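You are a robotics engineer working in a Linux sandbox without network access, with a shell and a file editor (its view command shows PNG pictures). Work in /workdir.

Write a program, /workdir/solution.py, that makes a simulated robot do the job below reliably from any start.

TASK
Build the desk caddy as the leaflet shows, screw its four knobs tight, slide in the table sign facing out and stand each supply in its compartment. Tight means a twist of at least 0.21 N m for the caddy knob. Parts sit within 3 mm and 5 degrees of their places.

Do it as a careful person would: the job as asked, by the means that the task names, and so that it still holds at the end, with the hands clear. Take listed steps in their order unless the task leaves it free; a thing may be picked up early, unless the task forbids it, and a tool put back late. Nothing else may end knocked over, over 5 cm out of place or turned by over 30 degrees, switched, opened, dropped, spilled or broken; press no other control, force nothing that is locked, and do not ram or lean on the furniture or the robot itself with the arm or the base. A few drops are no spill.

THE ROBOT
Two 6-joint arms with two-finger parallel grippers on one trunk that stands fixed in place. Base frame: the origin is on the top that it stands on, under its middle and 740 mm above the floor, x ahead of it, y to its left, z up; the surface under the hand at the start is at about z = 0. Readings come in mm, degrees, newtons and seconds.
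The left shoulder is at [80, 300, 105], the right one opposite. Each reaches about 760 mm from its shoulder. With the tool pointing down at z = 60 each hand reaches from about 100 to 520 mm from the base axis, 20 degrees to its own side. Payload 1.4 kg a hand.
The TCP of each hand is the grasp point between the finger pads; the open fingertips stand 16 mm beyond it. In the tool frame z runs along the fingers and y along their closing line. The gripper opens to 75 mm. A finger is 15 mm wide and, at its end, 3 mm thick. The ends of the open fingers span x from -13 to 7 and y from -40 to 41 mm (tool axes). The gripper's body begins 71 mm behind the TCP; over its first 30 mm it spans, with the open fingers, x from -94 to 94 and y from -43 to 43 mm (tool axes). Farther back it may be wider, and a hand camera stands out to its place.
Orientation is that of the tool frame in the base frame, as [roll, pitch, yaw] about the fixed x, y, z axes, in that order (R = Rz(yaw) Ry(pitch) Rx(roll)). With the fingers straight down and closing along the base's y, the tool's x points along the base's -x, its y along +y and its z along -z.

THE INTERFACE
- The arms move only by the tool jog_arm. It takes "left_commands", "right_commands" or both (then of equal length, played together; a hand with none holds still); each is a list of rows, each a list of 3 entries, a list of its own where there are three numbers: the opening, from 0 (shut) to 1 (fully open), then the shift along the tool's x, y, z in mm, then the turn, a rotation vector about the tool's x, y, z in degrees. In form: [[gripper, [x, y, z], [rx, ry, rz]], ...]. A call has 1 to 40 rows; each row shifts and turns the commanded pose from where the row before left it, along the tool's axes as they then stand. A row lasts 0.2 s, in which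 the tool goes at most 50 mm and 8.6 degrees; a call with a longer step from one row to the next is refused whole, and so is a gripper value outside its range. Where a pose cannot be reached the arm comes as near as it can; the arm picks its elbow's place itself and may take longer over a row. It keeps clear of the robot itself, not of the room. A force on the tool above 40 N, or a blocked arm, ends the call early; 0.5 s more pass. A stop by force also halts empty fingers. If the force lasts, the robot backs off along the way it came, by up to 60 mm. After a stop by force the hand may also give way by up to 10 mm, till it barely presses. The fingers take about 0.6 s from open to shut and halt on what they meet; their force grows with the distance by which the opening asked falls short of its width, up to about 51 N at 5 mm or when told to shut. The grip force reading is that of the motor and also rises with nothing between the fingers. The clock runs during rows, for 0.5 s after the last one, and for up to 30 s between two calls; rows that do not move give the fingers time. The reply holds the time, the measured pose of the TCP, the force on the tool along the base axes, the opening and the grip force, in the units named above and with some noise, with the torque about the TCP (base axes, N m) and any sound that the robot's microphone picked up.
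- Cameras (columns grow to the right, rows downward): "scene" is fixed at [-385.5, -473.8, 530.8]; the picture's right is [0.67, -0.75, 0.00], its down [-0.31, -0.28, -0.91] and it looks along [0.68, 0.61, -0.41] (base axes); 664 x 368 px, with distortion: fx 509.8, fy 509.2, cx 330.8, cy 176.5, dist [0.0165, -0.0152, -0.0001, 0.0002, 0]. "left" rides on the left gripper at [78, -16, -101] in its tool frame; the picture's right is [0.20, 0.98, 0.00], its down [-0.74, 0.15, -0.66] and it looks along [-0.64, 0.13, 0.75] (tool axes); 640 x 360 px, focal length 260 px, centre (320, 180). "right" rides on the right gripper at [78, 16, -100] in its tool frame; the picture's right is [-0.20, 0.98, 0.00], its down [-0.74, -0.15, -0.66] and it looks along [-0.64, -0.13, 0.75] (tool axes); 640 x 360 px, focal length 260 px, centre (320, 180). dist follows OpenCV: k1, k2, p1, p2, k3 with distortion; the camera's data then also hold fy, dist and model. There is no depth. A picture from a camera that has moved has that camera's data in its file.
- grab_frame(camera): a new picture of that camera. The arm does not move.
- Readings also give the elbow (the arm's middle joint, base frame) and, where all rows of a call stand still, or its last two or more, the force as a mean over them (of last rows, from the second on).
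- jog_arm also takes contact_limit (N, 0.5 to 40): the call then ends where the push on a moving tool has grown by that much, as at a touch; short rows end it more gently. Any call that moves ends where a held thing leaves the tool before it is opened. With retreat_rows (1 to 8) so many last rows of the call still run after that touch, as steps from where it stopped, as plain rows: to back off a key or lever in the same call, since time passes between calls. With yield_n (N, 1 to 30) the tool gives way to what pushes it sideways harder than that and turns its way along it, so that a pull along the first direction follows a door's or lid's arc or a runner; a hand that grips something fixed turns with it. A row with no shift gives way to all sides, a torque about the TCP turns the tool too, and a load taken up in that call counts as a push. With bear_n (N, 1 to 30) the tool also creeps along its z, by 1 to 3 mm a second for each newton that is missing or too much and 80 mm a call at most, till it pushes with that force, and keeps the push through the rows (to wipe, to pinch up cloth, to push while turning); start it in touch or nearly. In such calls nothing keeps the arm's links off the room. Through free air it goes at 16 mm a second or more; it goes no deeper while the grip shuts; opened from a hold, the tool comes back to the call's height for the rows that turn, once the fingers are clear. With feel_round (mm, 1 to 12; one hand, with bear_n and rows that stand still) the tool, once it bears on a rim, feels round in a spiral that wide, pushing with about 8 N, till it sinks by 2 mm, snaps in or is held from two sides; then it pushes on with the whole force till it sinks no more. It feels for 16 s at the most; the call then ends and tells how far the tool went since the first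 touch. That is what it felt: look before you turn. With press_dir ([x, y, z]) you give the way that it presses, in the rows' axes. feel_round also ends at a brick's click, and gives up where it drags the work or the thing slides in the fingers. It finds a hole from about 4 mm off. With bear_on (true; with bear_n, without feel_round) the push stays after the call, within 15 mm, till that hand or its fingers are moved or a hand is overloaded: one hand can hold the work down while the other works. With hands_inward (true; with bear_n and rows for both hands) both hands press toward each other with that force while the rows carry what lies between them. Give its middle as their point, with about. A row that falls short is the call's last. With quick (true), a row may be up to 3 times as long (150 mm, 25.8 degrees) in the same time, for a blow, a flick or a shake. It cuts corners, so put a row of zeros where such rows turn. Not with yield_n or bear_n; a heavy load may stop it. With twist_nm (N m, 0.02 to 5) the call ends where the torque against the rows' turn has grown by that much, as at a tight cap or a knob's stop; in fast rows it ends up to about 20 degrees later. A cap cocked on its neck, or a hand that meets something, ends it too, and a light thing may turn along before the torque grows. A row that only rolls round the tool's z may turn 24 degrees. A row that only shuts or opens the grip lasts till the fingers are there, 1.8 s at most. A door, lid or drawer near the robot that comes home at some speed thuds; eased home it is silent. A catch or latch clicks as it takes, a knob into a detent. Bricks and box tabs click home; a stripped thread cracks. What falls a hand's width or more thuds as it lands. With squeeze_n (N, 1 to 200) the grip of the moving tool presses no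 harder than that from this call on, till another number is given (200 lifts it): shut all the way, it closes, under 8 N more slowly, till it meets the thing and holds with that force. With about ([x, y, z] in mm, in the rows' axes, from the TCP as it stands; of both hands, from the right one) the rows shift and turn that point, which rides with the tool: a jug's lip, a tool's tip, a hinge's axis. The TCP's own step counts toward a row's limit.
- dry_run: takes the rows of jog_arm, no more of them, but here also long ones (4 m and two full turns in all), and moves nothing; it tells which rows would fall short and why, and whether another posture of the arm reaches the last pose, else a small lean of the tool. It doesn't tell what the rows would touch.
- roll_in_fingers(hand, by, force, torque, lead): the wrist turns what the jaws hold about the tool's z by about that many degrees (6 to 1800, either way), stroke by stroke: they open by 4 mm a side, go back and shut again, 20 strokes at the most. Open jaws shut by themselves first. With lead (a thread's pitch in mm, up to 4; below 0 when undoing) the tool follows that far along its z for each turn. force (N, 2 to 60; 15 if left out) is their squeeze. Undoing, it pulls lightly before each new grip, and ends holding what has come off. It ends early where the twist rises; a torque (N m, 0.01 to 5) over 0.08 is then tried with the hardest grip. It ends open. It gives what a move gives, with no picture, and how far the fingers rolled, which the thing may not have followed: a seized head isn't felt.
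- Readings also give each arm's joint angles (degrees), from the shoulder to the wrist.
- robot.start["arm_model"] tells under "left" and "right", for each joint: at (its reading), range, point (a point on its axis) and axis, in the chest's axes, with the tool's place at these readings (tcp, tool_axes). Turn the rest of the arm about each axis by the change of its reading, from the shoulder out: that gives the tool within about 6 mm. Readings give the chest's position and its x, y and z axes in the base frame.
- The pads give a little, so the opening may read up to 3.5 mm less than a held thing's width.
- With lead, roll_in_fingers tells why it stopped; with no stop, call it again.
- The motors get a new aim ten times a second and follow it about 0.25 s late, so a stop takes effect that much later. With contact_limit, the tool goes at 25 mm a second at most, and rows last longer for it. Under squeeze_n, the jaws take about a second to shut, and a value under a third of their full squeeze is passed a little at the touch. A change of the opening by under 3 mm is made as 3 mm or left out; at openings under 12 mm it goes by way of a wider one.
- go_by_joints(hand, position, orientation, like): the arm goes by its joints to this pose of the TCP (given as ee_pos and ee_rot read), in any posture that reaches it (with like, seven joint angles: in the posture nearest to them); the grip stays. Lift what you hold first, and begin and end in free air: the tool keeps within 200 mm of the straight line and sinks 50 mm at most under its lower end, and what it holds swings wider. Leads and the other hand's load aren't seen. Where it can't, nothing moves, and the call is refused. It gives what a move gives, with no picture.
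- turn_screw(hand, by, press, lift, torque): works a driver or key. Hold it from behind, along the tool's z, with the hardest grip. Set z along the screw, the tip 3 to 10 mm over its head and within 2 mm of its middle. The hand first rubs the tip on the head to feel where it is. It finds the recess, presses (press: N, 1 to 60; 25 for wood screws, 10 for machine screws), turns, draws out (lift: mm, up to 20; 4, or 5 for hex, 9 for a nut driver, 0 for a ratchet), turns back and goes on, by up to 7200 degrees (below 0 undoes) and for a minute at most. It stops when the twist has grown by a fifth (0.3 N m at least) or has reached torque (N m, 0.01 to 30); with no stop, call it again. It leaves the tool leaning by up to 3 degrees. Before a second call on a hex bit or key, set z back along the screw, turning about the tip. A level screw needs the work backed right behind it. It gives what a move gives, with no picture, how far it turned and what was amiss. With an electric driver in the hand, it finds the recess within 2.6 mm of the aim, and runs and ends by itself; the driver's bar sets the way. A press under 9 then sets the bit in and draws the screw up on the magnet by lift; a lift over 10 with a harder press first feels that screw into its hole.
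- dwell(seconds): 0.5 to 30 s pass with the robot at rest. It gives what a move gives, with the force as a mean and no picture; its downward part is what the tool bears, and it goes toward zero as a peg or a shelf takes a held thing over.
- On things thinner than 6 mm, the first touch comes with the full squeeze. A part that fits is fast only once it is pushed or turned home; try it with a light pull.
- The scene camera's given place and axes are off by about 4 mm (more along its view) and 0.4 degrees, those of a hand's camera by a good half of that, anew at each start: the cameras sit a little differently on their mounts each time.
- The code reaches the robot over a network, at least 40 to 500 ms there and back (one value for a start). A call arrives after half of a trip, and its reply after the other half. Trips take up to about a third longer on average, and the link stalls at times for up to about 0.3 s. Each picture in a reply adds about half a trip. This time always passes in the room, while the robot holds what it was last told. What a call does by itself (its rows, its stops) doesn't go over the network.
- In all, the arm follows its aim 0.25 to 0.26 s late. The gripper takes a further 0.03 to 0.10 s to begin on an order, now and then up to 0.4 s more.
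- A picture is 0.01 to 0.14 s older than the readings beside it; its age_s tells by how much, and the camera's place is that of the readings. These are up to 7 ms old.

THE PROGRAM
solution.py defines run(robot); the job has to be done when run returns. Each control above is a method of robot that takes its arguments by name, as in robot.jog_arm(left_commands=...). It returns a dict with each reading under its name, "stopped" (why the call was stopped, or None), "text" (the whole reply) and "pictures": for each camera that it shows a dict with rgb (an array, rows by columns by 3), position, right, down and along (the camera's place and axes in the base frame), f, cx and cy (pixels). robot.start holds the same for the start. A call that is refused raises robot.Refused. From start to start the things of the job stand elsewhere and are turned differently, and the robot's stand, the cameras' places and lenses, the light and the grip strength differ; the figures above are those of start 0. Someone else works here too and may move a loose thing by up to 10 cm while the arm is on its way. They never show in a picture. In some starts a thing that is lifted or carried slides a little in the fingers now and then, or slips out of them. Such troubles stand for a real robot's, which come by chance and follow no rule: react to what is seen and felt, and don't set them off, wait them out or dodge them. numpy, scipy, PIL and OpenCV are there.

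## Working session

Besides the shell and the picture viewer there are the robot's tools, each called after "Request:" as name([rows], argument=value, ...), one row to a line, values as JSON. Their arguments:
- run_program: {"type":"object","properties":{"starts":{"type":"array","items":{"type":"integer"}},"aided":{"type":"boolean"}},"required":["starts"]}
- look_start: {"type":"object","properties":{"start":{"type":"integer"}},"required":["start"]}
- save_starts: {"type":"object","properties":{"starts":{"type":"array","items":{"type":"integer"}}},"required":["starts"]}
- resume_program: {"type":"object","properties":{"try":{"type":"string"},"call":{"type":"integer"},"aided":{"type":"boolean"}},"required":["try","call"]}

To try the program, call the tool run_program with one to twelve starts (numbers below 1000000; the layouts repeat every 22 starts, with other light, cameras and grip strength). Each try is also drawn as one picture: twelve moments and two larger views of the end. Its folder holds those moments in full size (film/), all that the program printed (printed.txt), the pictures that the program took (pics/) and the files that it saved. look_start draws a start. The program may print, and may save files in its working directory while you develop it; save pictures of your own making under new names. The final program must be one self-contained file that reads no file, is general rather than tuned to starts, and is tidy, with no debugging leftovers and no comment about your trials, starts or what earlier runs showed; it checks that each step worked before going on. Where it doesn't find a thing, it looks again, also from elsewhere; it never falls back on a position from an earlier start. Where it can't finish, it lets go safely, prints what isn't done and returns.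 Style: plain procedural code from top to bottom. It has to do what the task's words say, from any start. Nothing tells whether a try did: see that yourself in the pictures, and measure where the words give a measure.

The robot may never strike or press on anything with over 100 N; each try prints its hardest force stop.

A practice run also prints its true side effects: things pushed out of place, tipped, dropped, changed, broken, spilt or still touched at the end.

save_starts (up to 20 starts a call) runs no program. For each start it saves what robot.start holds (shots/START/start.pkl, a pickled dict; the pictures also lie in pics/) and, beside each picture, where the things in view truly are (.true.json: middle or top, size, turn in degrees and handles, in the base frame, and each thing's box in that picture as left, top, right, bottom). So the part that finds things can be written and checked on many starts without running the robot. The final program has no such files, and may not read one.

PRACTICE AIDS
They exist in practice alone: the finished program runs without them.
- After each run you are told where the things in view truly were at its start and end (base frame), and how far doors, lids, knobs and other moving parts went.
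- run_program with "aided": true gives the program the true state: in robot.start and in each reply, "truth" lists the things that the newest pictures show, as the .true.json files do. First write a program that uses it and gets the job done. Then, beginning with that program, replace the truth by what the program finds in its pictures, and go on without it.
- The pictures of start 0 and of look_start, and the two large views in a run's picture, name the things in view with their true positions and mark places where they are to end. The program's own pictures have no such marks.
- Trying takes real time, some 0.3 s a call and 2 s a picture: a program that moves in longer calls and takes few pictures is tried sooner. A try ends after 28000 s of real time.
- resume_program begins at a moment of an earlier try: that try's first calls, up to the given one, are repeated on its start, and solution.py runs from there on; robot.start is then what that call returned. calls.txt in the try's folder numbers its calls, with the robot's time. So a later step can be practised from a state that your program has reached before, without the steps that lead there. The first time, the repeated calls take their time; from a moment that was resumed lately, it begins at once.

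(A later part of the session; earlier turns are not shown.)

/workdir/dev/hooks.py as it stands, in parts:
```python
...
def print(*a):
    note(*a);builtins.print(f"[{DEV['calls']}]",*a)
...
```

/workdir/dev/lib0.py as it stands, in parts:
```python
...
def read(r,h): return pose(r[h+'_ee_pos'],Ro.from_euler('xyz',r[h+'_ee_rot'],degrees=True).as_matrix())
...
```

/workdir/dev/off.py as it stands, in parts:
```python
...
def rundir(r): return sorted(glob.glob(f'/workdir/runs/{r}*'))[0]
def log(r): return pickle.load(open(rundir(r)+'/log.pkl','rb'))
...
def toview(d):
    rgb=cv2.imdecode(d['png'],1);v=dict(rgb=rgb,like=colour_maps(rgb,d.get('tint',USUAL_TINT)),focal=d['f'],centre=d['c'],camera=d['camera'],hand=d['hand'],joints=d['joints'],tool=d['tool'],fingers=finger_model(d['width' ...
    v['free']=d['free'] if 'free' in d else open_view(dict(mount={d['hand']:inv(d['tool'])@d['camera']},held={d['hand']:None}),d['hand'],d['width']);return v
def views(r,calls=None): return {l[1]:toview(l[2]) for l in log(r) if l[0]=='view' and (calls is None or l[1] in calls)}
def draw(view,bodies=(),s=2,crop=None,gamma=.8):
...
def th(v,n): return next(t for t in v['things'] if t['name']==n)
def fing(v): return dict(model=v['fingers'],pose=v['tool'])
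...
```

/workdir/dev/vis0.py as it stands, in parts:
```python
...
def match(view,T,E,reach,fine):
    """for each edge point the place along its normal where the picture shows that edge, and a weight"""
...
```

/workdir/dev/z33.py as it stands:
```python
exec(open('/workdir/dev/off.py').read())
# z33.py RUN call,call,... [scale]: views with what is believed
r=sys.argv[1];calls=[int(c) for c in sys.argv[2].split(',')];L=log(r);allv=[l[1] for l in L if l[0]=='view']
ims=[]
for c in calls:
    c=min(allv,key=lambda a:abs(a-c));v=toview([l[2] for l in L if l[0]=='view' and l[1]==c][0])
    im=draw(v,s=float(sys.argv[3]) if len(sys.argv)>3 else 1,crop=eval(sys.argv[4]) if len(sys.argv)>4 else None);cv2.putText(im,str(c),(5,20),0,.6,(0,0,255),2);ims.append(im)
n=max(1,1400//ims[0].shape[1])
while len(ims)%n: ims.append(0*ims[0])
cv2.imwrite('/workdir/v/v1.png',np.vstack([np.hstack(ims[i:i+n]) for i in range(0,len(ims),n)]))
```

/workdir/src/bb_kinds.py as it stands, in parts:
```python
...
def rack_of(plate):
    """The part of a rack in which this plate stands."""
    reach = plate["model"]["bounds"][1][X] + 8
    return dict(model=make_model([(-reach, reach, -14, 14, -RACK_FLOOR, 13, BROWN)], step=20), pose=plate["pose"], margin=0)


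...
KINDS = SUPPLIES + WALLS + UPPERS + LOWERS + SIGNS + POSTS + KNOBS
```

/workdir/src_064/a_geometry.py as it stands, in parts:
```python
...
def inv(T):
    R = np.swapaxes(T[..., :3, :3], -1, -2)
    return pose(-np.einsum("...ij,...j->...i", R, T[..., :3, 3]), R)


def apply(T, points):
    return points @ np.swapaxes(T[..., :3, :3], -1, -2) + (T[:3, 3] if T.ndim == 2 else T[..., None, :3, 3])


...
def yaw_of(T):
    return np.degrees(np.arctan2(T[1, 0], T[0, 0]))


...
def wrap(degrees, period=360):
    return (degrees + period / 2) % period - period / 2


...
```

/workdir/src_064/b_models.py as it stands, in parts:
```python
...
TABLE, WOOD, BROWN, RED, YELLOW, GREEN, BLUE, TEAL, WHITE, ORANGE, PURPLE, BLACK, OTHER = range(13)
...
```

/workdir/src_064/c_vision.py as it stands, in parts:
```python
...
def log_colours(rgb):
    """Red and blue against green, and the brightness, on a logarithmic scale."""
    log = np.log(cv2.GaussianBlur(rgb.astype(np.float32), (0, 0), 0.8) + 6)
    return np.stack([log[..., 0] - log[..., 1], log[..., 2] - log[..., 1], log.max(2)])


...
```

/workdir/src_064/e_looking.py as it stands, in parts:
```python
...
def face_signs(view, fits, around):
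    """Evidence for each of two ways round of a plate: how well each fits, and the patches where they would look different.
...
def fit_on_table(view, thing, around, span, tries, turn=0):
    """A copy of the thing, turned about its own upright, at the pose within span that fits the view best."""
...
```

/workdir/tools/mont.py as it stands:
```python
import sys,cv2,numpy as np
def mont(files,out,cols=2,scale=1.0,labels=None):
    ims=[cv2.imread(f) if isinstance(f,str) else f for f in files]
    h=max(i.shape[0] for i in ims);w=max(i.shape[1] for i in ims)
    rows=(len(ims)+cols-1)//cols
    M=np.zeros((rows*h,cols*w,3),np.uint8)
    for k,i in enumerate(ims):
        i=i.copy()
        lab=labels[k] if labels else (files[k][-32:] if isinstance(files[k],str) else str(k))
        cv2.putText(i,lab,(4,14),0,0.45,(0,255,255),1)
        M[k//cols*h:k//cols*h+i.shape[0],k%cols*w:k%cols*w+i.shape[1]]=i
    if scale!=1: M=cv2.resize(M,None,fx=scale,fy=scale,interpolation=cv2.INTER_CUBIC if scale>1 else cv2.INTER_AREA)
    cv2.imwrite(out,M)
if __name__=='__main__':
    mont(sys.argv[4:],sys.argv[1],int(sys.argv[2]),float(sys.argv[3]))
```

```bash
cd /workdir && cat src/c_vision.py; sed -n 60,104p src/b_models.py; cat dev/off.py
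```

```text
# ---------------------------------------------------------------- pictures

USUAL_TINT = np.array([-0.13, -0.11, 5.05])
BURNT = 244


def log_colours(rgb):
    """Red and blue against green, and the brightness, on a logarithmic scale."""
    log = np.log(cv2.GaussianBlur(rgb.astype(np.float32), (0, 0), 0.8) + 6)
    return np.stack([log[..., 0] - log[..., 1], log[..., 2] - log[..., 1], log.max(2)])


def colour_maps(rgb, tint):
    """For each colour, how much each pixel looks like it; tint is how the table looks to this camera.

    A burnt-out pixel looks paler than it is and counts for each colour that it may have.
    """
    a, b, light = log_colours(rgb) - np.float32(tint - USUAL_TINT * [1, 1, 0])[:, None, None]
    table = (np.hypot(a - USUAL_TINT[0], b - USUAL_TINT[1]) < 0.05) & (light > -0.7)
    if table.mean() > 0.03:
        light = light - np.median(light[table])
    like = np.zeros((OTHER + 1,) + a.shape, np.float16)
    like[TABLE] = band(a, -0.3, -0.22, -0.08, -0.03) * band(b, -0.36, -0.26, -0.03, 0.05) * ramp(light, -1.1, -0.8)
    like[WOOD] = band(a, 0.0, 0.07, 0.22, 0.32) * band(b, -0.75, -0.55, -0.2, -0.12) * ramp(light, -1.0, -0.7)
    like[BROWN] = band(a, 0.1, 0.22, 0.5, 0.62) * band(b, -0.95, -0.8, -0.24, -0.15)
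    like[RED] = ramp(a, 0.45, 0.65) * ramp(b + 0.6 * a, -0.1, 0.15)
    like[YELLOW] = band(a, -0.1, 0.0, 0.32, 0.42) * ramp(b, -0.62, -0.85)
    like[GREEN] = ramp(a, -0.25, -0.42) * ramp(b, -0.25, -0.42)
    like[BLUE] = ramp(b, 0.15, 0.35) * ramp(a, 0.02, -0.1)
    like[TEAL] = ramp(a, -0.28, -0.42) * band(b, -0.28, -0.18, 0.1, 0.2)
    like[WHITE] = band(a, -0.08, -0.04, 0.05, 0.09) * band(b, -0.2, -0.14, 0.06, 0.12) * ramp(light, -0.6, -0.35)
    like[ORANGE] = np.maximum(ramp(a, 0.4, 0.52) * ramp(b + 0.6 * a, -0.15, -0.35),
                              ramp(a, 0.28, 0.36) * band(b, -0.8, -0.65, -0.25, -0.18) * ramp(light, 0.22, 0.32))
    like[PURPLE] = ramp(a, 0.08, 0.2) * ramp(b, 0.2, 0.35)
    like[BLACK] = band(b, -0.32, -0.22, 0.12, 0.2) * np.maximum(band(a, -0.14, -0.07, 0.1, 0.18) * ramp(light, -0.45, -0.75),
                                                                band(a, -0.28, -0.2, 0.16, 0.24) * ramp(light, -1.05, -1.3))
    burnt = ramp(rgb.astype(np.float32), BURNT, BURNT + 8)
    like[TABLE] = np.maximum(like[TABLE], burnt[..., 1] * band(a, -0.22, -0.15, -0.04, -0.015) * band(b, -0.26, -0.18, 0, 0.05))
    for colour, share, palest in ((WOOD, 0.8, -0.1), (BROWN, 0.6, -0.2), (ORANGE, 0.6, -0.25), (YELLOW, 0.6, -0.45)):
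        like[colour] = np.maximum(like[colour], share * burnt[..., 0] * ramp(b, palest, palest - 0.07))
    return like


def project(view, points):
    local = apply(inv(view["camera"]), points)
    return view["focal"] * local[..., :2] / np.maximum(local[..., 2:], 1) + view["centre"]


def rays(view, pixels):
    flat = (pixels - view["centre"]) / view["focal"]
    return np.concatenate([flat, np.ones(pixels.shape[:-1] + (1,))], -1) @ view["camera"][:3, :3].T


def inside(view, pixels):
    return ((pixels > 3) & (pixels < np.array(view["rgb"].shape[1::-1]) - 4)).all(-1)


def nearest_pixels(view, points):
    """Rows and columns at which these points appear."""
    return tuple(np.clip(project(view, points).round()[..., ::-1], 0, np.array(view["rgb"].shape[:2]) - 1).astype(int).T)


def sample(image, pixels):
    image, pixels = np.asarray(image, np.float32), pixels.astype(np.float32)
    return cv2.remap(image, pixels[..., 0], pixels[..., 1], cv2.INTER_LINEAR, borderMode=cv2.BORDER_REPLICATE)


# ---------------------------------------------------------------- fitting shapes to pictures

def cast(bodies, eye, directions):
    """The nearest hit along each ray: how far along, on which body, and its colour."""
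    count = len(directions)
    far, who, colour = np.full(count, 1e9), np.full(count, -1), np.full(count, -1)
    for n, body in enumerate(bodies):
        model, start = body["model"], apply(inv(body["pose"]), eye)
        d = directions @ body["pose"][:3, :3]
        d = np.where(np.abs(d) < 1e-9, 1e-9, d)
        enter = np.full((count, len(model["low"])), -1e9)
        leave = -enter
        for i in range(3):
            u, v = np.outer(1 / d[:, i], model["low"][:, i] - start[i]), np.outer(1 / d[:, i], model["high"][:, i] - start[i])
            enter, leave = np.maximum(enter, np.minimum(u, v)), np.minimum(leave, np.maximum(u, v))
        round_ones = model["cylinders"]
        to_axis, flat = round_ones[:, :2] - start[:2], (d[:, :2] ** 2).sum(1)[:, None]
        middle = d[:, :2] @ to_axis.T / flat
        half = np.sqrt(np.maximum(middle ** 2 - ((to_axis ** 2).sum(1) - (round_ones[:, 2] - 0.03) ** 2) / flat, 0))
        u, v = np.outer(1 / d[:, Z], round_ones[:, 3] - start[Z]), np.outer(1 / d[:, Z], round_ones[:, 4] - start[Z])
        enter = np.c_[enter, np.maximum(middle - half, np.minimum(u, v))]
        leave = np.c_[leave, np.minimum(middle + half, np.maximum(u, v))]
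        for planes in model["hulls"]:
            rate = d @ planes[:, :3].T + 1e-12
            at = -(planes[:, :3] @ start + planes[:, 3]) / rate
            enter = np.c_[enter, np.where(rate < 0, at, -1e9).max(1)]
            leave = np.c_[leave, np.where(rate > 0, at, 1e9).min(1)]
        hits = np.where((enter < leave) & (enter > 0), enter, 1e9)
        first, nearest = hits.argmin(1), hits.min(1)
        nearer = nearest < far
        far[nearer], who[nearer], colour[nearer] = nearest[nearer], n, model["colours"][first[nearer]]
    return far, who, colour


def visible_edges(view, bodies):
    """Edge points of the first body that can be seen, their normals in the picture and the colours beside them."""
    model, T, eye = bodies[0]["model"], bodies[0]["pose"], view["camera"][:3, 3]
    points, directions = [model["points"]], [model["directions"]]
    for x, y, radius, z0, z1, _ in model["cylinders"]:
        dx, dy = apply(inv(T), eye)[:2] - (x, y)
        if np.hypot(dx, dy) > 1.2 * radius and z1 - z0 >= 2:
            heights = spaced(z0, z1, model["step"])[:, None] * [0, 0, 1]
            for a in np.arctan2(dy, dx) + np.arccos(radius / np.hypot(dx, dy)) * np.array([1, -1]):
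                points.append([x + radius * np.cos(a), y + radius * np.sin(a), 0] + heights)
                directions.append(np.tile([0, 0, 1.0], (len(heights), 1)))
    points, directions = np.vstack(points), np.vstack(directions)
    world = apply(T, points)
    seen = inside(view, project(view, world)) & ((world - eye) @ view["camera"][:3, Z] > 20)
    seen[seen] = cast(bodies, eye, world[seen] - eye)[0] > 0.997
    points, pixels = points[seen], project(view, world[seen])
    along = project(view, apply(T, points + 0.1 * directions[seen])) - pixels
    normals = along[:, ::-1] * [-1, 1] / (np.linalg.norm(along, axis=1)[:, None] + 1e-9)
    sides = np.array([cast(bodies, eye, rays(view, pixels + s * normals))[2] for s in (-1.2, 1.2)]).T
    return dict(points=points, normals=normals, sides=sides)


def fall_along(profiles):
    """By how much each row falls from three values to the next three."""
    mean = (profiles[:, :-2] + profiles[:, 1:-1] + profiles[:, 2:]) / 3
    return mean[:, :-3] - mean[:, 3:]


def match_by_colour(view, pixels, edges, reach):
    """For each edge point, where along its normal the expected colours change, and how clearly."""
    steps, sides = np.arange(-reach - 3, reach + 3.01), edges["sides"]
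    lines = pixels[:, None] + steps[:, None] * edges["normals"][:, None]
    profile, used = np.zeros(lines.shape[:2]), np.zeros(len(pixels))
    for colour in set(np.unique(sides)) - {-1, OTHER}:
        for side, sign in ((0, 1), (1, -1)):
            chosen = (sides[:, side] == colour) & (sides[:, 1 - side] != colour)
            if chosen.any():
                profile[chosen] += sign * sample(view["like"][colour], lines[chosen])
                used[chosen] += 1
    contrast = np.linalg.norm(fall_along(np.log(sample(view["rgb"], lines) + 6)), axis=2)
    change, steps = fall_along(profile) / np.maximum(used, 1)[:, None] * ramp(contrast, 0.06, 0.18), (steps[5:] + steps[:-5]) / 2
    best = (change * np.exp(-0.5 * (steps / (1.3 * reach)) ** 2)).argmax(1)
    return steps[best], ramp(change[np.arange(len(best)), best], 0.35, 0.7)


def match_by_contrast(view, pixels, edges, reach):
    """For each edge point, where along its normal the nearest clear edge lies, to a fraction of a pixel."""
    steps, normals = np.arange(-reach - 1.5, reach + 1.51, 0.5), edges["normals"]
    lines = pixels[:, None] + steps[:, None] * normals[:, None]
    profile = sum(sample(view["rgb"], lines + k * (normals[:, ::-1] * [1, -1])[:, None]) for k in (-1, 0, 1)) / 3
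    change, steps = np.linalg.norm(profile[:, 3:] - profile[:, :-3], axis=2), (steps[3:] + steps[:-3]) / 2
    peaks = (change[:, 1:-1] >= change[:, 2:]) & (change[:, 1:-1] > change[:, :-2])
    best = (peaks * change[:, 1:-1] * np.exp(-0.5 * (steps[1:-1] / (0.7 * reach)) ** 2)).argmax(1)
    rows = np.arange(len(best))
    before, top, after = (change[rows, best + k] for k in range(3))
    at = steps[best + 1] + 0.25 * (before - after) / np.minimum(before - 2 * top + after, -1e-6)
    return np.clip(at, -reach, reach), peaks[rows, best] * ramp(top, 6, 30)


ROUGH_TO_FINE = [(match_by_colour, 9), (match_by_colour, 5), (match_by_colour, 3),
                 (match_by_contrast, 2.5), (match_by_contrast, 1.5), (match_by_contrast, 1.5)]


def fit(view, bodies, leeway, expected=None, stages=ROUGH_TO_FINE):
    """Moves the first body till its edges lie on those in the picture; returns the share that does.

    leeway tells how far the body may be from the expected pose, along and about its own axes.
    """
    body, pull, share = bodies[0], np.diag(1.0 / np.square(leeway)), 0.0
    expected = body["pose"] if expected is None else expected
    for match, reach in stages:
        edges = visible_edges(view, bodies)
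        points, normals = edges["points"], edges["normals"]
        if len(points) < 8:
            return 0.0
        pixels = project(view, apply(body["pose"], points))
        shift, clarity = match(view, pixels, edges, reach)
        goal = pixels + shift[:, None] * normals
        for cut in (2.0, 1.0, 0.6, 0.6):
            T = inv(view["camera"]) @ body["pose"]
            local = apply(T, points)
            misfit = ((goal - view["focal"] * local[:, :2] / local[:, 2:] - view["centre"]) * normals).sum(1)
            slope = np.c_[normals, -(normals * local[:, :2]).sum(1) / local[:, 2]] * view["focal"] / local[:, 2:] @ T[:3, :3]
            slope = np.c_[slope, np.radians(np.cross(points, slope))]
            weight = clarity * np.maximum(0, 1 - (misfit / (cut * reach)) ** 2) ** 2 / (0.4 * reach) ** 2
            step = np.linalg.solve(slope.T @ (slope * weight[:, None]) + pull,
                                   slope.T @ (weight * misfit) - pull @ offset(expected, body["pose"]))
            body["pose"] = nudge(body["pose"], step)
        outline = edges["sides"][:, 0] != edges["sides"][:, 1]
        share = ((clarity > 0.2) & (np.abs(misfit) < 0.8))[outline].sum() / max(outline.sum(), 8)
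    return share


def outline_scores(view, bodies, poses, blur=3):
    """For each of these poses of the first body, how well the colours change across its outline."""
    edges = visible_edges(view, bodies)
    chosen = np.flatnonzero(edges["sides"][:, 0] != edges["sides"][:, 1])
    chosen = chosen[::1 + len(chosen) // 150]
    scores = np.zeros(len(poses))
    if len(chosen) < 8:
        return scores
    pixels = project(view, apply(poses, edges["points"][chosen]))
    normals, sides = edges["normals"][chosen], edges["sides"][chosen]
    for colour in set(np.unique(sides)) - {OTHER}:
        image = cv2.GaussianBlur(view["like"][max(colour, TABLE)].astype(np.float32), (0, 0), blur)
        for side, sign in ((0, -1), (1, 1)):
            k = sides[:, side] == colour
            if k.any():
                across = sign * blur * normals[k]
                scores += (sample(image, pixels[:, k] + across) - sample(image, pixels[:, k] - across)).sum(1)
    return scores / len(chosen)


def shifted(T, span, step, turns=(0,)):
    """Poses on a level grid round T, each with these turns."""
    grid = np.arange(-span, span + 1e-6, step)
    shifts = pose(np.array([(x, y, 0) for x in grid for y in grid]))
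    return (shifts[:, None] @ turned(T, turns)).reshape(-1, 4, 4)


def colour_share(view, bodies):
    """How much the visible part of the first body has the colours that it should have; a black lid may glare grey."""
    pixels = np.clip(project(view, apply(bodies[0]["pose"], bodies[0]["model"]["points"])), 0, 2 * view["centre"])
    (u0, v0), (u1, v1) = pixels.min(0), pixels.max(0)
    grid = np.stack(np.meshgrid(np.linspace(u0, u1, 30), np.linspace(v0, v1, 30)), -1).reshape(-1, 2)
    grid = grid[inside(view, grid)]
    _, who, colour = cast(bodies, view["camera"][:3, 3], rays(view, grid))
    mine = (who == 0) & (colour != OTHER)
    columns, rows = grid[mine].round().astype(int).T
    glare = 0.6 * view["like"][WHITE, rows, columns] * (colour[mine] == BLACK) * is_round(bodies[0])
    return np.maximum(view["like"][colour[mine], rows, columns], glare).sum(dtype=float) / max(mine.sum(), 20)


def colour_match(view, bodies, share):
    """The colour share; any round lid may glare, so one whose outline fits very well passes without its colour."""
    return max(colour_share(view, bodies), 0.5 * ramp(share, 0.6, 0.85) * is_round(bodies[0]))




def finger_model(width):
    """Both fingers at this opening and the gripper's body, in the tool frame."""
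    tip, knee, shoulder = (7.06, 2.08, 13.37), (7.96, 6.43, -14.79), (9.02, 21.45, -53.51)
    end, far_knee, far_top = (2.97, 0, 17.01), (-9.22, 0, 10.79), (-44.91, 0, -40.53)
    lower = [tip, knee, end, far_knee, (7.06, 0, 13.4), (7.96, 0, -14.8), (-27, 0, -14.8), (-27, 3, -14.8)]
    upper = [knee, shoulder, far_top, (7.96, 0, -14.8), (-27, 0, -14.8), (14, 0, -68), (14, 26, -66), (-50, 0, -68)]
    hulls, lines = [], []
    for s in (1, -1):
        flip, shift = np.array([1, s, 1]), np.array([0, s * width / 2, 0])
        hulls += [np.array(corners) * flip + shift for corners in (lower, upper)]
        lines += list(np.array([(tip, knee), (knee, shoulder), (far_knee, far_top)]) * flip + shift)
    hulls.append([(x, y, z) for x in (-60, 12) for y in (-36, 36) for z in (-110, -70)])
    return make_model(hulls=hulls, lines=lines)


STUD, FLOOR, POCKET_FLOOR, RIM = 54.0, 10.0, 6.6, 72.0
CORNERS = [(-STUD, -STUD), (STUD, -STUD), (STUD, STUD), (-STUD, STUD)]
BASE = make_model(
    [(-70, 70, -70, 70, 0, POCKET_FLOOR, WOOD)]
    + [b + (POCKET_FLOOR, FLOOR, WOOD) for b in ((-70, 70, -41.5, 41.5), (-41.5, 41.5, -70, 70), (-70, 70, 66.5, 70),
                                                 (-70, 70, -70, -66.5), (66.5, 70, -70, 70), (-70, -66.5, -70, 70))]
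    + [(-36, 36, -68.2, -58, FLOOR, FLOOR + 0.1, RED), (58, 68.2, -36, 36, FLOOR, FLOOR + 0.1, YELLOW),
       (-36, 36, 58, 68.2, FLOOR, FLOOR + 0.1, GREEN), (-68.2, -58, -36, 36, FLOOR, FLOOR + 0.1, BLUE)],
    [(x, y, radius, z0, z1, OTHER) for x, y in CORNERS for radius, z0, z1 in ((2.7, POCKET_FLOOR, 72), (2.9, 72, 79.6))],
    step=3.0)
POST = make_model([(-12, 6, -12, 6, 0, 66, BROWN), (-12, 12, -12, -3, 0, 66, BROWN), (-12, -3, -12, 12, 0, 66, BROWN),
                   (3, 12, 3, 12, 0, 66, BROWN)], [(0, 0, 3.4, 66, 66.1, OTHER)], step=2.0)
SOLID_POST = make_model([(-12, 12, -12, 12, 0, 66, BROWN)])
WALL = {colour: make_model([(-47.5, 47.5, -2.5, 2.5, 0, 62, colour)] + mirrored([(2.5, 6.3, 2.5, 6.3, 0, 62, colour)]))
        for colour in (YELLOW, GREEN, BLUE)}
WALL[RED] = make_model([(-47.5, 47.5, -2.5, 2.5, 0, 62, RED), (-28.1, 28.1, -8.4, -2.5, 24, 28, RED)] + mirrored(
    [(2.5, 6.3, 2.5, 6.3, 0, 62, RED), (24.5, 28.1, -8.4, -2.5, 28, 62, RED), (20.6, 24.5, -8.4, -6.4, 28, 62, RED)]))
LOWER = make_model([(-51, 51, -2, 2, 0, 30, WHITE)] + mirrored([(2.5, 51, -2, 2, 30, 60, WHITE)]))
UPPER = make_model([(-51, 51, -2, 2, 30, 60, TEAL)] + mirrored([(2.5, 51, -2, 2, 0, 30, TEAL)]))
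SIGN = make_model([(-24, 24, -1.4, 1.5, 0, 50, WOOD), (-23, 23, -1.5, -1.4, 1, 37, WHITE), (-23, 23, -1.5, -1.4, 37, 49, BLACK)], step=2.0)
KNOB = make_model(cylinders=[(0, 0, 13.8, 0, 11, BLACK), (0, 0, 11.5, 11, 14.3, BLACK)], step=2.0)
CRAYONS = make_model(cylinders=[(0, 0, 20.2, 0, 84, ORANGE), (0, 0, 20.5, 84, 102, ORANGE)])
STICK = make_model(cylinders=[(0, 0, 14.6, 0, 12.5, WHITE), (0, 0, 15, 12.5, 110, PURPLE)])
PENCILS = make_model(cylinders=[(0, 0, 17.2, 0, 94, BLACK), (0, 0, 17.5, 94, 112, BLACK)])
BOTTLE = make_model(cylinders=[(0, 0, 19, 0, 15.7, WHITE), (0, 0, 19, 15.7, 67.5, TEAL), (0, 0, 19, 67.5, 90.4, WHITE),
                               (0, 0, 9, 90.4, 100.6, WHITE), (0, 0, 10.5, 100.6, 110.4, TEAL), (0, 0, 3, 110.4, 130, TEAL)])


import glob,sys,pickle
sys.path.insert(0,'/workdir/tools')
from mont import mont
for f in sorted(glob.glob('/workdir/src/*.py')): exec(compile(open(f).read(),f,'exec'))
np.set_printoptions(precision=2,suppress=True,linewidth=190)
def note(*a): print(*[round(float(x),2) if isinstance(x,(float,np.floating)) else x for x in a])
def checkpoint(*a): pass
def rundir(r): return sorted(glob.glob(f'/workdir/runs/{r}*'))[0]
def log(r): return pickle.load(open(rundir(r)+'/log.pkl','rb'))
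def ck(r,c): return pickle.load(open(rundir(r)+f'/ck_{c}.pkl','rb'))
def toview(d):
    rgb=cv2.imdecode(d['png'],1);v=dict(rgb=rgb,like=colour_maps(rgb,d.get('tint',USUAL_TINT)),focal=d['f'],centre=d['c'],camera=d['camera'],hand=d['hand'],joints=d['joints'],tool=d['tool'],fingers=finger_model(d['width']),things=d['things'],width=d['width'])
    v['free']=d['free'] if 'free' in d else open_view(dict(mount={d['hand']:inv(d['tool'])@d['camera']},held={d['hand']:None}),d['hand'],d['width']);return v
def views(r,calls=None): return {l[1]:toview(l[2]) for l in log(r) if l[0]=='view' and (calls is None or l[1] in calls)}
def draw(view,bodies=(),s=2,crop=None,gamma=.8):
    im=cv2.resize(np.clip(255*(view['rgb']/255)**gamma,0,255).astype(np.uint8)[...,::-1],None,fx=s,fy=s,interpolation=cv2.INTER_CUBIC)
    for n,b in enumerate(bodies):
        E=visible_edges(view,[b]+[c for c in bodies if c is not b]) if len(b['model']['points']) else None
        for p,N in zip((project(view,apply(b['pose'],E['points']))+.5)*s-.5,E['normals']):
            t=np.array([N[1],-N[0]])*s*.4;cv2.line(im,tuple(np.round((p-t)*8).astype(int)),tuple(np.round((p+t)*8).astype(int)),(255,0,255),1,cv2.LINE_AA,3)
    im=im[::-1,::-1].copy()
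    if crop: x,y,a,b=crop;im=im[max(0,int((y-b)*s)):int((y+b)*s),max(0,int((x-a)*s)):int((x+a)*s)].copy()
    return im
def classes(view):
    pal=np.array([[120,160,120],[120,190,230],[30,70,140],[0,0,255],[0,255,255],[0,255,0],[255,0,0],[200,200,0],[255,255,255],[0,140,255],[255,0,160],[60,60,60],[0,0,0]],float)
    M=view['like'].astype(float);return (pal[M.argmax(0)]*M.max(0)[...,None]).astype(np.uint8)[::-1,::-1].copy()
class Fake:
    def __init__(s,n): s.start=pickle.load(open(f'/workdir/shots/{n}/start.pkl','rb'))
def pfit(builder,p0,cases,rounds=4,prior=2.0,leeway=(3,3,3,2,2,2)):
    """cases: [view,pose,other bodies]; fits the builder's parameters and every pose"""
    from scipy.spatial import cKDTree
    p=np.array(p0,float);n=len(p)
    for it in range(rounds):
        M=builder(*p);P=[builder(*(p+.1*e)) for e in np.eye(n)];H=np.eye(n)/prior**2;g=(np.array(p0)-p)/prior**2;res=[]
        for c in cases:
            v=c[0];b=dict(model=M,pose=c[1]);B=[b]+c[2];fit(v,B,leeway,stages=ROUGH_TO_FINE[(0 if it==0 else 3):]);c[1]=b['pose']
            E=visible_edges(v,B);px=project(v,apply(b['pose'],E['points']));sh,cl=match_by_contrast(v,px,E,2.5 if it<rounds-2 else 1.5)
            w=cl/(1+(sh/.7)**2);J=[]
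            def allpts(m):
                eye=apply(inv(b['pose']),v['camera'][:3,3]);pts=[m['points']];ds=[m['directions']]
                for x,y,r,z0,z1,_ in m['cylinders']:
                    dx,dy=eye[:2]-(x,y)
                    if np.hypot(dx,dy)>1.2*r and z1-z0>=2:
                        hs=spaced(z0,z1,m['step'])[:,None]*[0,0,1]
                        for a in np.arctan2(dy,dx)+np.arccos(r/np.hypot(dx,dy))*np.array([1,-1]): pts.append([x+r*np.cos(a),y+r*np.sin(a),0]+hs);ds.append(np.tile([0,0,1.],(len(hs),1)))
                return np.vstack(pts),np.vstack(ds)
            A,D=allpts(M);d0=D[cKDTree(A).query(E['points'])[1]]
            for m in P:
                A2,D2=allpts(m);k=cKDTree(np.c_[A2,10*D2]).query(np.c_[E['points'],10*d0])[1];dl=A2[k]-E['points'];dl-=(dl*(d0+D2[k])/2).sum(1)[:,None]*(d0+D2[k])/2;dl[np.linalg.norm(dl,axis=1)>.3]=0
                J.append(((project(v,apply(b['pose'],E['points']+dl))-px)*E['normals']).sum(1)/.1)
            for e in np.eye(6): J.append(((project(v,apply(nudge(b['pose'],.01*e),E['points']))-px)*E['normals']).sum(1)/.01)
            J=np.array(J).T;A_=J.T@(J*w[:,None])*4;A_[n:,n:]+=np.diag(1/np.square(leeway));b_=J.T@(w*sh)*4
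            K=A_[:n,n:]@np.linalg.inv(A_[n:,n:]);H+=A_[:n,:n]-K@A_[n:,:n];g+=b_[:n]-K@b_[n:];res.append(np.sqrt((w*sh**2).sum()/w.sum()))
        p=p+np.linalg.solve(H,g);print(p,'sd',np.sqrt(np.diag(np.linalg.inv(H))),'rms',np.mean(res).round(2))
    return p
def th(v,n): return next(t for t in v['things'] if t['name']==n)
def fing(v): return dict(model=v['fingers'],pose=v['tool'])
import json
def old_survey(r):
    job=pickle.load(open(sorted(glob.glob(rundir(r)+'/ck_*.pkl'))[0],'rb'));V=[]
    for c,v in views(r).items():
        if v['width']<5 and v['joints'][3]<100 and v['hand'] in (job['hands'] if len(job['hands'])==2 else ['left']): v['call']=c;place_camera(job,v);V.append(v)
    job['tint']={}
    for h in {v['hand'] for v in V}: measure_tint(job,[v for v in V if v['hand']==h])
    return job,V
def true_things(n):
    out={}
    for f in glob.glob(f'/workdir/shots/{n}/**/*.true.json',recursive=True):
        d=json.load(open(f))
        for t in (d if isinstance(d,list) else d['things']): out[t['name'],tuple(np.round(t['centre']))]=t
    return list(out.values())
def ortho(V,step=2.5):
    P=table_places(step);F=P.reshape(-1,3);acc=np.zeros(P.shape);W=np.zeros(P.shape[:2])
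    for v in V:
        w=(sight_of(v['camera'],v['free'],F).reshape(P.shape[:2]))**3;acc+=w[...,None]*sample(v['rgb'],project(v,P));W+=w
    return (acc/(W[...,None]+1e-9))[::-1,::-1,::-1].astype(np.uint8).copy()
def run_truth(r):
    out={}
    for l in log(r):
        if l[0]=='call':
            for t in l[4].get('truth') or []: out[t['name'],tuple(np.round(t['centre']))]=t
    return list(out.values())
def report(job,tr):
    pairs=[]
    for t in job['things']:
        key=t['name'].split()[0].replace('caddy','base');c=[u for u in tr if key in u['name'] and (key!='glue' or t['name'] in u['name'])]
        if t['state']=='lost': print('  LOST',t['name'],[u['centre'] for u in c]);continue
        if not c: print('  ?',t['name'],t['pose'][:2,3]);continue
        pairs.append((t,min(c,key=lambda u:np.linalg.norm(t['pose'][:2,3]-u['centre'][:2]))))
    A=np.array([t['pose'][:3,3] for t,u in pairs]);B=np.array([u['centre'] for t,u in pairs])
    x=least_squares(lambda x:(apply(upright(x[0],x[1],0,x[2]),A)-B)[:,:2].ravel(),[0,0,0.],loss='cauchy',f_scale=4).x;D=np.linalg.norm((apply(upright(x[0],x[1],0,x[2]),A)-B)[:,:2],axis=1);print('  frame',x,'median',np.median(D).round(1))
    for (t,u),d in zip(pairs,D):
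        a=wrap(yaw_of(t['pose'])+x[2]-u['yaw'],360 if len(t['signs'])>1 else 180) if has_heading(t) else 0
        if d>10 or abs(a)>8: print('  OFF',t['name'],t['pose'][:2,3],u['centre'],round(d),round(a),t['signs'])
def relinked(job):
    for t in job['things'][1:]: t.update({a:b for a,b in [k for k in KINDS if k['name']==t['name']][0].items() if a!='signs'})
    return job
def last_ck(r,call):
    return relinked(ck(r,max(c for c in (int(f.split('_')[-1][:-4]) for f in glob.glob(rundir(r)+'/ck_*.pkl')) if c<=call)))
def gaps_by_term(job,hand,q,width):
    q=q[None];(c,r),(L,lr)=arm_balls(job,hand,q,width);out=[]
    for nm,C,R in (('hand',c,r),('link',L,lr)):
        for t in standing_things(job)+job['racks']:
            g=[gap_to_thing(t,C[:,i:i+1],R[i:i+1])[0] for i in range(len(R))];out.append((min(g),nm,int(np.argmin(g)),t.get('name','rack')))
        out+=[(gap_to_room(job,C,R)[0],nm,'room'),(gap_to_balls(C,R,MAST_BALLS[:,:3],MAST_BALLS[:,3])[0],nm,'mast')]
        for k,(a,b) in enumerate(arm_balls(job,other(hand),PARKED,75)): out.append((gap_to_balls(C,R,a,b)[0],nm,'parked',k))
    out+=[(gap_to_balls(c,r,COLUMN_BALLS[:,:3],COLUMN_BALLS[:,3])[0],'column'),(gap_to_balls(c,r,L[:,:5],lr[:5])[0],'self')]
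    return [(round(float(o[0]),1),)+o[1:] for o in sorted(out,key=lambda o:o[0])[:5]]
```

```bash
cd /workdir && cat > dev/z40.py <<'EOF'
exec(open('/workdir/dev/off.py').read())
import re
out=[]
for d in sorted(glob.glob('/workdir/runs/0[56]*/log.pkl')):
    r=d.split('/')[-2]
    if r[:3] in('065','066'): continue
    try: L=log(r)
    except Exception: continue
    V={l[1]:l[2] for l in L if l[0]=='view'}
    calls=sorted({(int(m[1]),m[2]) for m in (re.match(r'\[(\d+) \d+s\] locate (\w+ wall)',l) for l in open(rundir(r)+'/notes.txt')) if m})
    for c,name in calls:
        if c not in V: continue
        t=dict(th(V[c],name))
        if t['state']!='loose': continue
        later=[th(V[k],name) for k in sorted(V) if k>c and th(V[k],name)['state']=='held']
        if not later: continue
        truth=later[0]['taken at']
        v=toview(V[c]);things=[dict(x) for x in v['things']]
        for x in things[1:]: x['model']=[k for k in KINDS if k['name']==x['name']][0]['model']
        t=next(x for x in things if x['name']==name)
        around=[fing(v)]+[x for x in things[1:] if x['state']=='loose' and x is not t and np.linalg.norm((x['pose']-t['pose'])[:2,3])<170]+[rack_of(t)]
        fits=[fit_on_table(v,t,around,12,6),fit_on_table(v,t,around,12,6,180)]
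        if abs(wrap(yaw_of(fits[0]['pose'])-yaw_of(truth)))>90: fits=fits[::-1]
        s=face_signs(v,fits,around);m=15*(fits[0]['match']-fits[1]['match']);eye=apply(inv(fits[0]['pose']),v['camera'][:3,3])
        out.append((r,c,name,s[0]-s[1],m,s[0]-s[1]-m,fits[0]['share'],fits[1]['share'],eye))
pickle.dump(out,open('/tmp/signs.pkl','wb'))
print(len(out))
for o in sorted(out,key=lambda o:o[3])[:32]: print(o[0],o[1],o[2],np.round(o[3:8],2),o[8].round())
EOF
time python3 dev/z40.py; python3 dev/z33.py 064_start535 424,427,449,481 2 "(320,200,170,150)"
```

```text
134
064_start535 481 yellow wall [-3.8  -1.3  -2.5   0.69  0.79] [-138.  -19.  114.]
064_start535 442 yellow wall [-3.02 -1.04 -1.99  0.73  0.82] [-140.  -19.  114.]
064_start535 466 yellow wall [-2.68 -1.22 -1.46  0.68  0.79] [-131.  -17.  112.]
064_start535 498 yellow wall [-1.11  0.75 -1.86  0.83  0.76] [-121.  -17.   91.]
064_start535 427 yellow wall [-0.67  0.75 -1.41  0.88  0.81] [-134.  -18.  114.]
064_start535 464 yellow wall [-0.42  0.59 -1.01  0.84  0.77] [-135.  -16.  114.]
064_start535 496 yellow wall [-0.12  0.85 -0.97  0.9   0.8 ] [-135.  -16.  113.]
064_start1041 407 yellow wall [ 0.3  -0.19  0.49  0.89  0.88] [-120.  -11.   95.]
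064_start535 449 yellow wall [ 1.02  1.28 -0.25  0.9   0.75] [-132.  -16.  113.]
064_start535 461 yellow wall [ 1.12  1.4  -0.28  0.91  0.81] [-154.  -21.  148.]
064_start535 439 yellow wall [ 1.41  1.86 -0.44  0.94  0.82] [-155.  -21.  146.]
064_start1023 358 blue wall [1.5  0.7  0.79 0.9  0.79] [105.  20. 190.]
064_start535 478 yellow wall [ 1.5   2.05 -0.55  0.9   0.78] [-152.  -21.  146.]
064_start535 424 yellow wall [ 1.6   2.26 -0.66  0.92  0.77] [-151.  -22.  147.]
064_start535 446 yellow wall [2.09 1.47 0.62 0.91 0.78] [-146.  -16.  146.]
064_start535 493 yellow wall [ 2.14  2.46 -0.32  0.95  0.77] [-155.  -21.  147.]
064_start1022 465 yellow wall [2.17 1.64 0.53 0.98 0.85] [-119.  -16.  135.]
064_start1022 469 yellow wall [2.74 1.72 1.02 0.98 0.85] [-110.  -15.  113.]
064_start535 487 yellow wall [2.78 2.75 0.03 0.96 0.78] [133. -20. 173.]
064_start535 455 yellow wall [ 2.89  2.91 -0.02  0.94  0.76] [133. -22. 170.]
064_start1022 462 yellow wall [3.03 2.33 0.7  0.94 0.78] [-132.  -18.  171.]
064_start535 433 yellow wall [3.03 2.72 0.31 0.98 0.79] [130. -18. 172.]
060_start557 407 yellow wall [3.12 1.1  2.02 0.91 0.78] [-136.  -14.  114.]
064_start1023 361 blue wall [3.23 1.31 1.92 0.92 0.77] [ 98.  19. 150.]
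060_start557 405 yellow wall [3.45 0.77 2.67 0.92 0.82] [-135.  -12.  112.]
060_start557 402 yellow wall [3.51 2.06 1.44 0.94 0.78] [-156.  -15.  146.]
064_start535 472 yellow wall [3.53 2.82 0.71 0.96 0.76] [131. -19. 170.]
064_start1041 405 yellow wall [3.61 1.49 2.12 0.97 0.83] [-132.  -12.  114.]
064_start1057 365 yellow wall [3.8  0.91 2.89 0.95 0.88] [109. -14. 193.]
064_start1022 467 yellow wall [3.82 2.39 1.43 0.98 0.8 ] [-120.  -14.  138.]
064_start1023 621 yellow wall [4.   0.29 3.71 0.89 0.86] [-77. -14. 191.]
064_start1023 910 yellow wall [4.11 0.94 3.17 0.93 0.85] [-110.  -14.  188.]
real	0m38.685s
user	0m37.227s
sys	0m1.590s
```

View /workdir/v/v1.png

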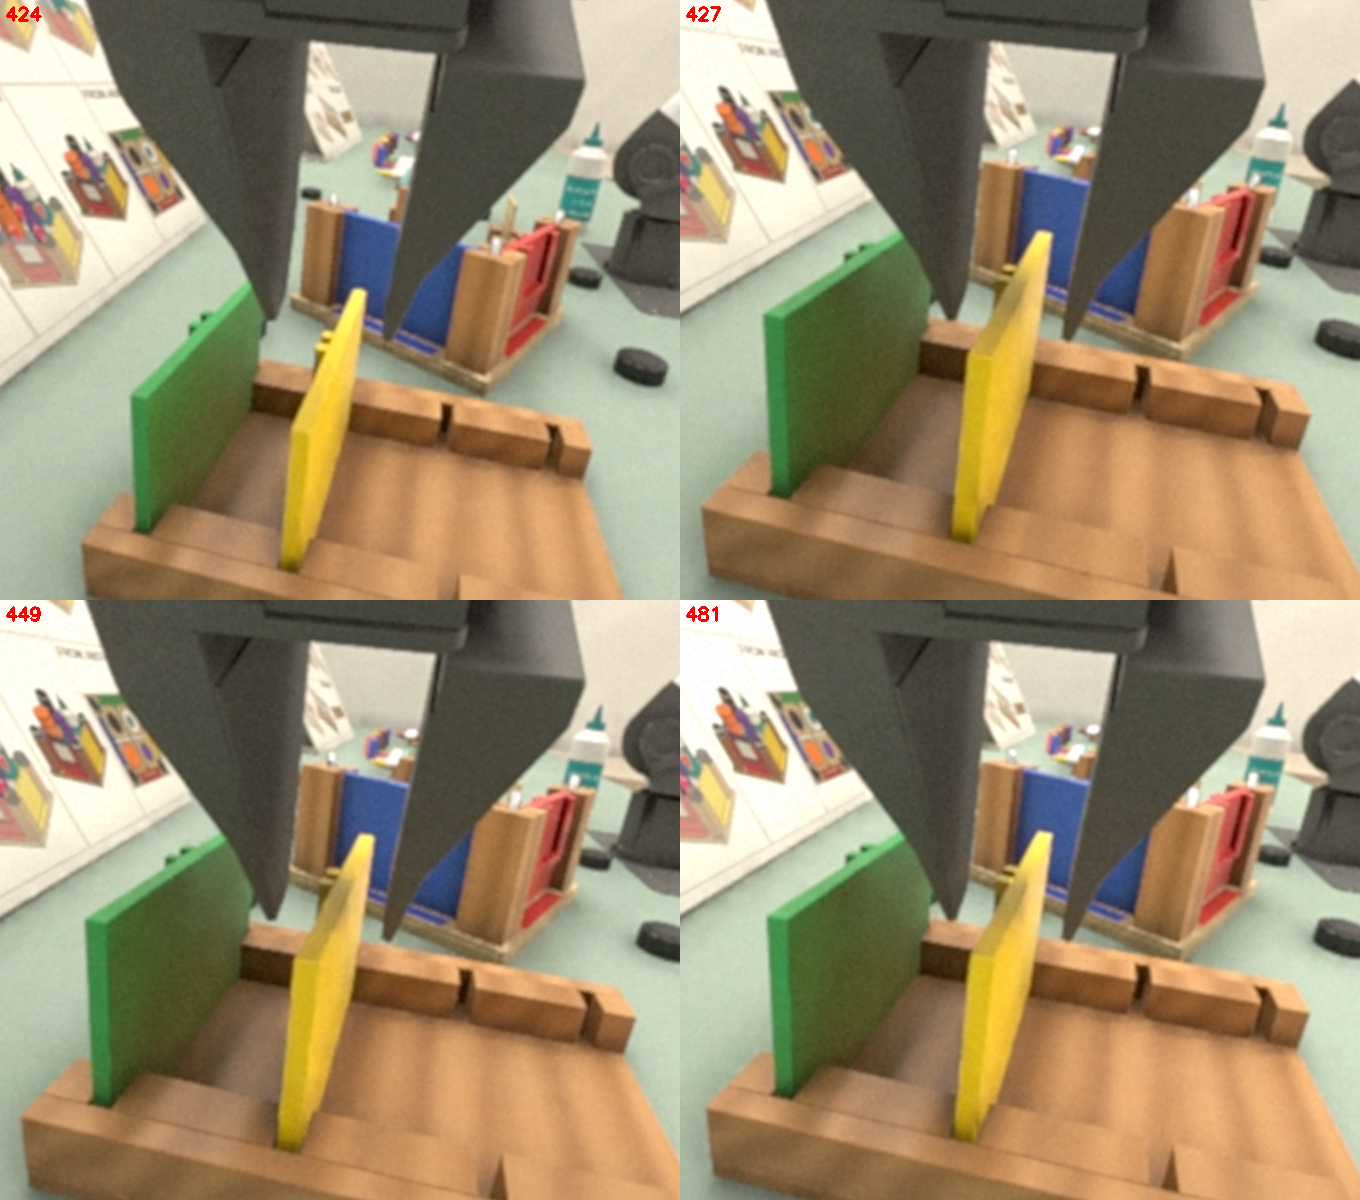

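```bash
cd /workdir && grep -n '"signs"\|signs=' src/*.py | cut -c1-170; cat > /tmp/a.py <<'EOF'
exec(open('/workdir/dev/off.py').read())
out=pickle.load(open('/tmp/signs.pkl','rb'))
for n in ('red','yellow','green','blue'):
    s=np.array([max(o[6],o[7]) for o in out if n in o[2] and o[3]>0]);print(n,np.percentile(s,[0,10,25,50,90]))
V=views('064_start535',[481,427]);ims=[]
for v in V.values():
    im=cv2.resize((v['like'][YELLOW].astype(np.float32)*255).astype(np.uint8),None,fx=3,fy=3,interpolation=0)[::-1,::-1]
    ims+=[draw(v,s=3)[450:1050,780:1140],np.dstack([im]*3)[450:1050,780:1140]]
v=V[481];R=v['rgb'][::-1,::-1];A=(log_colours(v['rgb']))[:,::-1,::-1]
for (x,y) in((311,189),(312,196),(310,203),(330,270),(325,290),(318,240)): print((x,y),R[y,x],A[:,y,x])
cv2.imwrite('/workdir/v/v1.png',np.hstack(ims))
EOF
python3 /tmp/a.py
```

```text
src/bb_kinds.py:55:                signs=np.zeros(look_alike), rack=rack, rests=rests, handles=np.array(handles),
src/e_looking.py:290:    seen, count = fit_on_table(view, thing, around, span, tries), len(thing["signs"])
src/e_looking.py:297:        note("signs", signs, thing["signs"])
src/e_looking.py:298:        signs += thing["signs"] * is_near(thing["pose"], seen["pose"], 25)
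src/e_looking.py:301:        seen["signs"] = np.roll(signs, -signs.argmax())
src/g_finding.py:107:            shift = np.median(np.c_[shift[:, :3], wrap(shift[:, 3], 360 / len(thing["signs"]))], 0)
src/g_finding.py:126:            seen = dict(lost[0], rest=pose([0, 0, guess[Z, 3]], rest[:3, :3]), pose=guess, signs=0 * lost[0]["signs"], state="loose")
src/g_finding.py:132:                note("found", seen["name"], match, seen["pose"][:3, 3], yaw_of(seen["pose"]), seen["signs"])
src/z_main.py:4:    caddy = dict(name="caddy", model=BASE, rest=np.eye(4), signs=np.zeros(1), rack=False, margin=0, state="lost")
red [0.76 0.81 0.85 0.87 0.9 ]
yellow [0.81 0.86 0.9  0.94 0.98]
green [0.86 0.89 0.92 0.94 0.97]
blue [0.82 0.9  0.92 0.94 0.97]
(311, 189) [191 158  85] [ 0.19 -0.61  5.22]
(312, 196) [136 109  48] [ 0.22 -0.75  4.95]
(310, 203) [155 127  60] [ 0.19 -0.69  5.06]
(330, 270) [151  97  53] [ 0.43 -0.54  5.06]
(325, 290) [152  96  55] [ 0.43 -0.53  5.06]
(318, 240) [248 187  49] [ 0.27 -1.22  5.54]
```

View /workdir/v/v1.png

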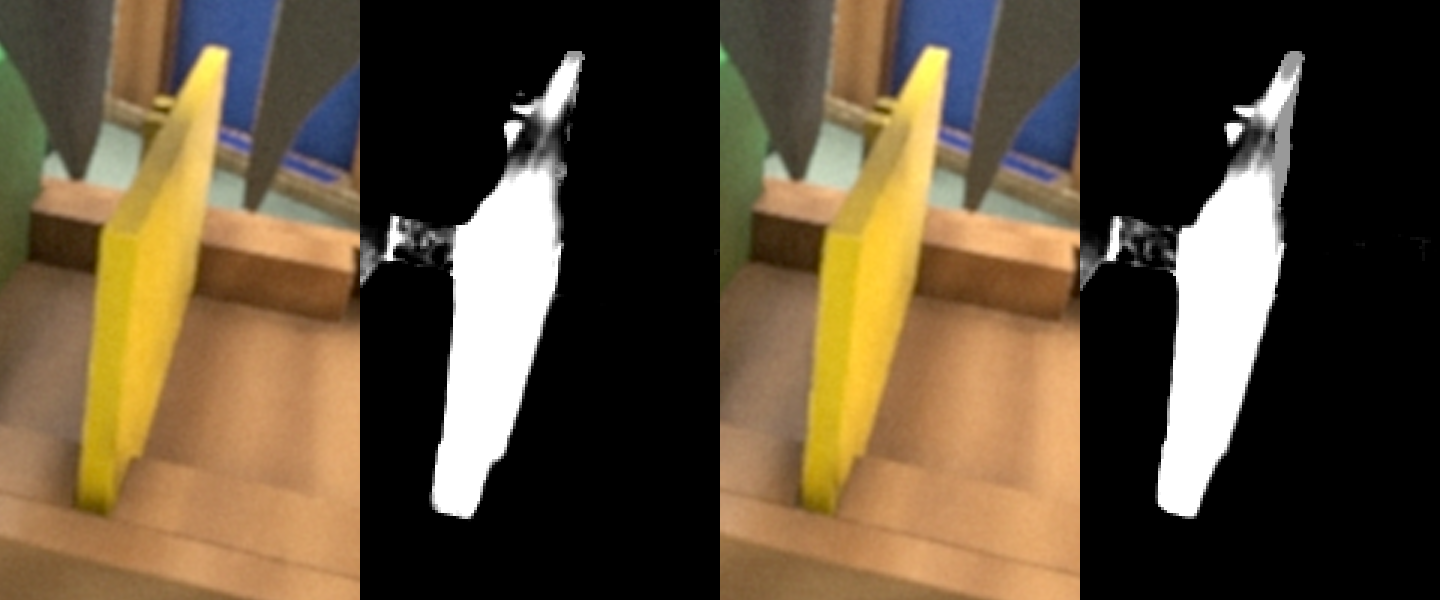

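```bash
cd /workdir && cat > /tmp/a.py <<'EOF'
import glob,re,numpy as np,collections
S=collections.defaultdict(list);flips=[]
for f in sorted(glob.glob('/workdir/runs/0[456]*/notes.txt')):
    L=open(f).read().split('\n');seen_ck=False
    for a,b in zip(L,L[1:]):
        seen_ck|='CHECKPOINT' in a
        m=re.match(r'\[(\d+) \d+s\] signs \[(.*?)\] \[(.*?)\]',a);n=re.match(r'\[\d+ \d+s\] locate ([a-z ]+) ([\d.]+)',b)
        if m and n:
            s=np.array(m[2].split(),float);p=np.array(m[3].split(),float)
            if len(s)==2 and float(n[2])>.4:
                S[n[1],seen_ck].append(float(n[2]))
                if seen_ck and s[0]<-.3 and '535' not in f: flips.append((f.split('/')[-2],m[1],n[1],n[2],s,p))
for k in sorted(S): print(k,len(S[k]),np.percentile(S[k],[0,10,25,50,90]).round(2))
for x in flips[-40:]: print(*x)
EOF
python3 /tmp/a.py
```

```text
('blue wall', False) 1646 [0.41 0.48 0.73 0.88 0.97]
('blue wall', True) 314 [0.42 0.83 0.87 0.92 0.97]
('green wall', False) 1577 [0.41 0.49 0.65 0.88 0.97]
('green wall', True) 278 [0.58 0.8  0.86 0.91 0.96]
('red wall', False) 1557 [0.41 0.47 0.63 0.83 0.94]
('red wall', True) 277 [0.63 0.79 0.83 0.86 0.9 ]
('table sign', False) 1914 [0.41 0.45 0.53 0.64 0.9 ]
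('table sign', True) 484 [0.41 0.66 0.79 0.86 0.95]
('yellow wall', False) 1774 [0.41 0.46 0.57 0.82 0.95]
('yellow wall', True) 329 [0.41 0.8  0.84 0.91 0.97]
051_start414 1395 table sign 0.77 [-0.82  0.  ] [ 0.   -1.89]
051_start414 1395 table sign 0.66 [-0.76  0.  ] [-0.82 -1.89]
051_start414 1395 table sign 0.85 [-0.67  0.  ] [ 0.   -0.88]
051_start414 1395 table sign 0.52 [-0.78  0.  ] [-0.67 -2.57]
051_start414 1395 table sign 0.64 [-0.48  0.  ] [-1.45 -2.57]
055_start419 355 yellow wall 0.41 [-3.  0.] [-0.4  -7.68]
055_start434 1190 table sign 0.82 [-1.71  0.  ] [-0.36 -3.86]
055_start438 1077 table sign 0.66 [-0.81  0.  ] [ 0. -0.]
055_start438 1077 table sign 0.42 [-0.31  0.  ] [ 0. -0.]
055_start438 1077 table sign 0.55 [-0.49  0.  ] [ 0.   -1.08]
055_start438 1077 table sign 0.44 [-0.44  0.  ] [ 0. -0.]
055_start438 1077 table sign 0.53 [-0.57  0.  ] [ 0. -0.]
055_start438 1077 table sign 0.69 [-0.42  0.  ] [ 0. -0.]
055_start438 1105 table sign 0.79 [-1.07  0.  ] [ 0. -0.]
055_start438 1105 table sign 0.54 [-0.35  0.  ] [ 0. -0.]
055_start438 1105 table sign 0.47 [-0.31  0.  ] [ 0. -0.]
055_start438 1108 table sign 0.71 [-2.82  0.  ] [ 0.   -3.91]
055_start438 1127 table sign 0.78 [-2.35  0.  ] [-2.82 -3.91]
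055_start438 1169 table sign 0.99 [-1.15  0.  ] [-3.91 -5.17]
055_start438 1173 table sign 0.88 [-2.98  0.  ] [-5.06 -5.17]
055_start458 1150 table sign 0.88 [-1.21  0.  ] [ 0. -0.]
055_start458 1150 table sign 0.48 [-0.59  0.  ] [ 0.   -3.06]
055_start458 1150 table sign 0.44 [-0.82  0.  ] [ 0. -0.]
055_start458 1150 table sign 0.68 [-0.4  0. ] [ 0. -0.]
055_start458 1150 table sign 0.8 [-1.16  0.  ] [ 0. -0.]
055_start458 1150 table sign 0.51 [-0.45  0.  ] [ 0.   -1.16]
056_start463 1172 table sign 0.86 [-2.91  0.  ] [-0.07 -4.8 ]
056_start465 980 table sign 0.81 [-2.76  0.  ] [-0.85 -3.51]
056_start465 987 table sign 0.85 [-0.71  0.  ] [-3.51 -3.89]
056_start465 991 table sign 0.78 [-1.84  0.  ] [-3.89 -4.22]
056_start465 995 table sign 0.85 [-1.55  0.  ] [-4.22 -5.73]
056_start465 999 table sign 0.68 [-2.33  0.  ] [-5.73 -5.78]
056_start465 1003 table sign 0.78 [-0.32  0.  ] [-5.78 -8.05]
056_start465 1008 table sign 0.79 [-3.  0.] [-6.09 -8.78]
057_start471 546 blue wall 0.84 [-1.57  0.  ] [ 0.  -3.5]
058_start499 367 blue wall 0.8 [-2.24  0.  ] [-2.48 -2.49]
058_start500 416 blue wall 0.96 [-0.71  0.  ] [-0. -0.]
058_start500 416 blue wall 0.91 [-0.76  0.  ] [-0. -0.]
058_start500 416 blue wall 0.98 [-0.72  0.  ] [-0.59 -1.04]
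058_start500 416 blue wall 0.97 [-0.8  0. ] [ 0.   -0.34]
```

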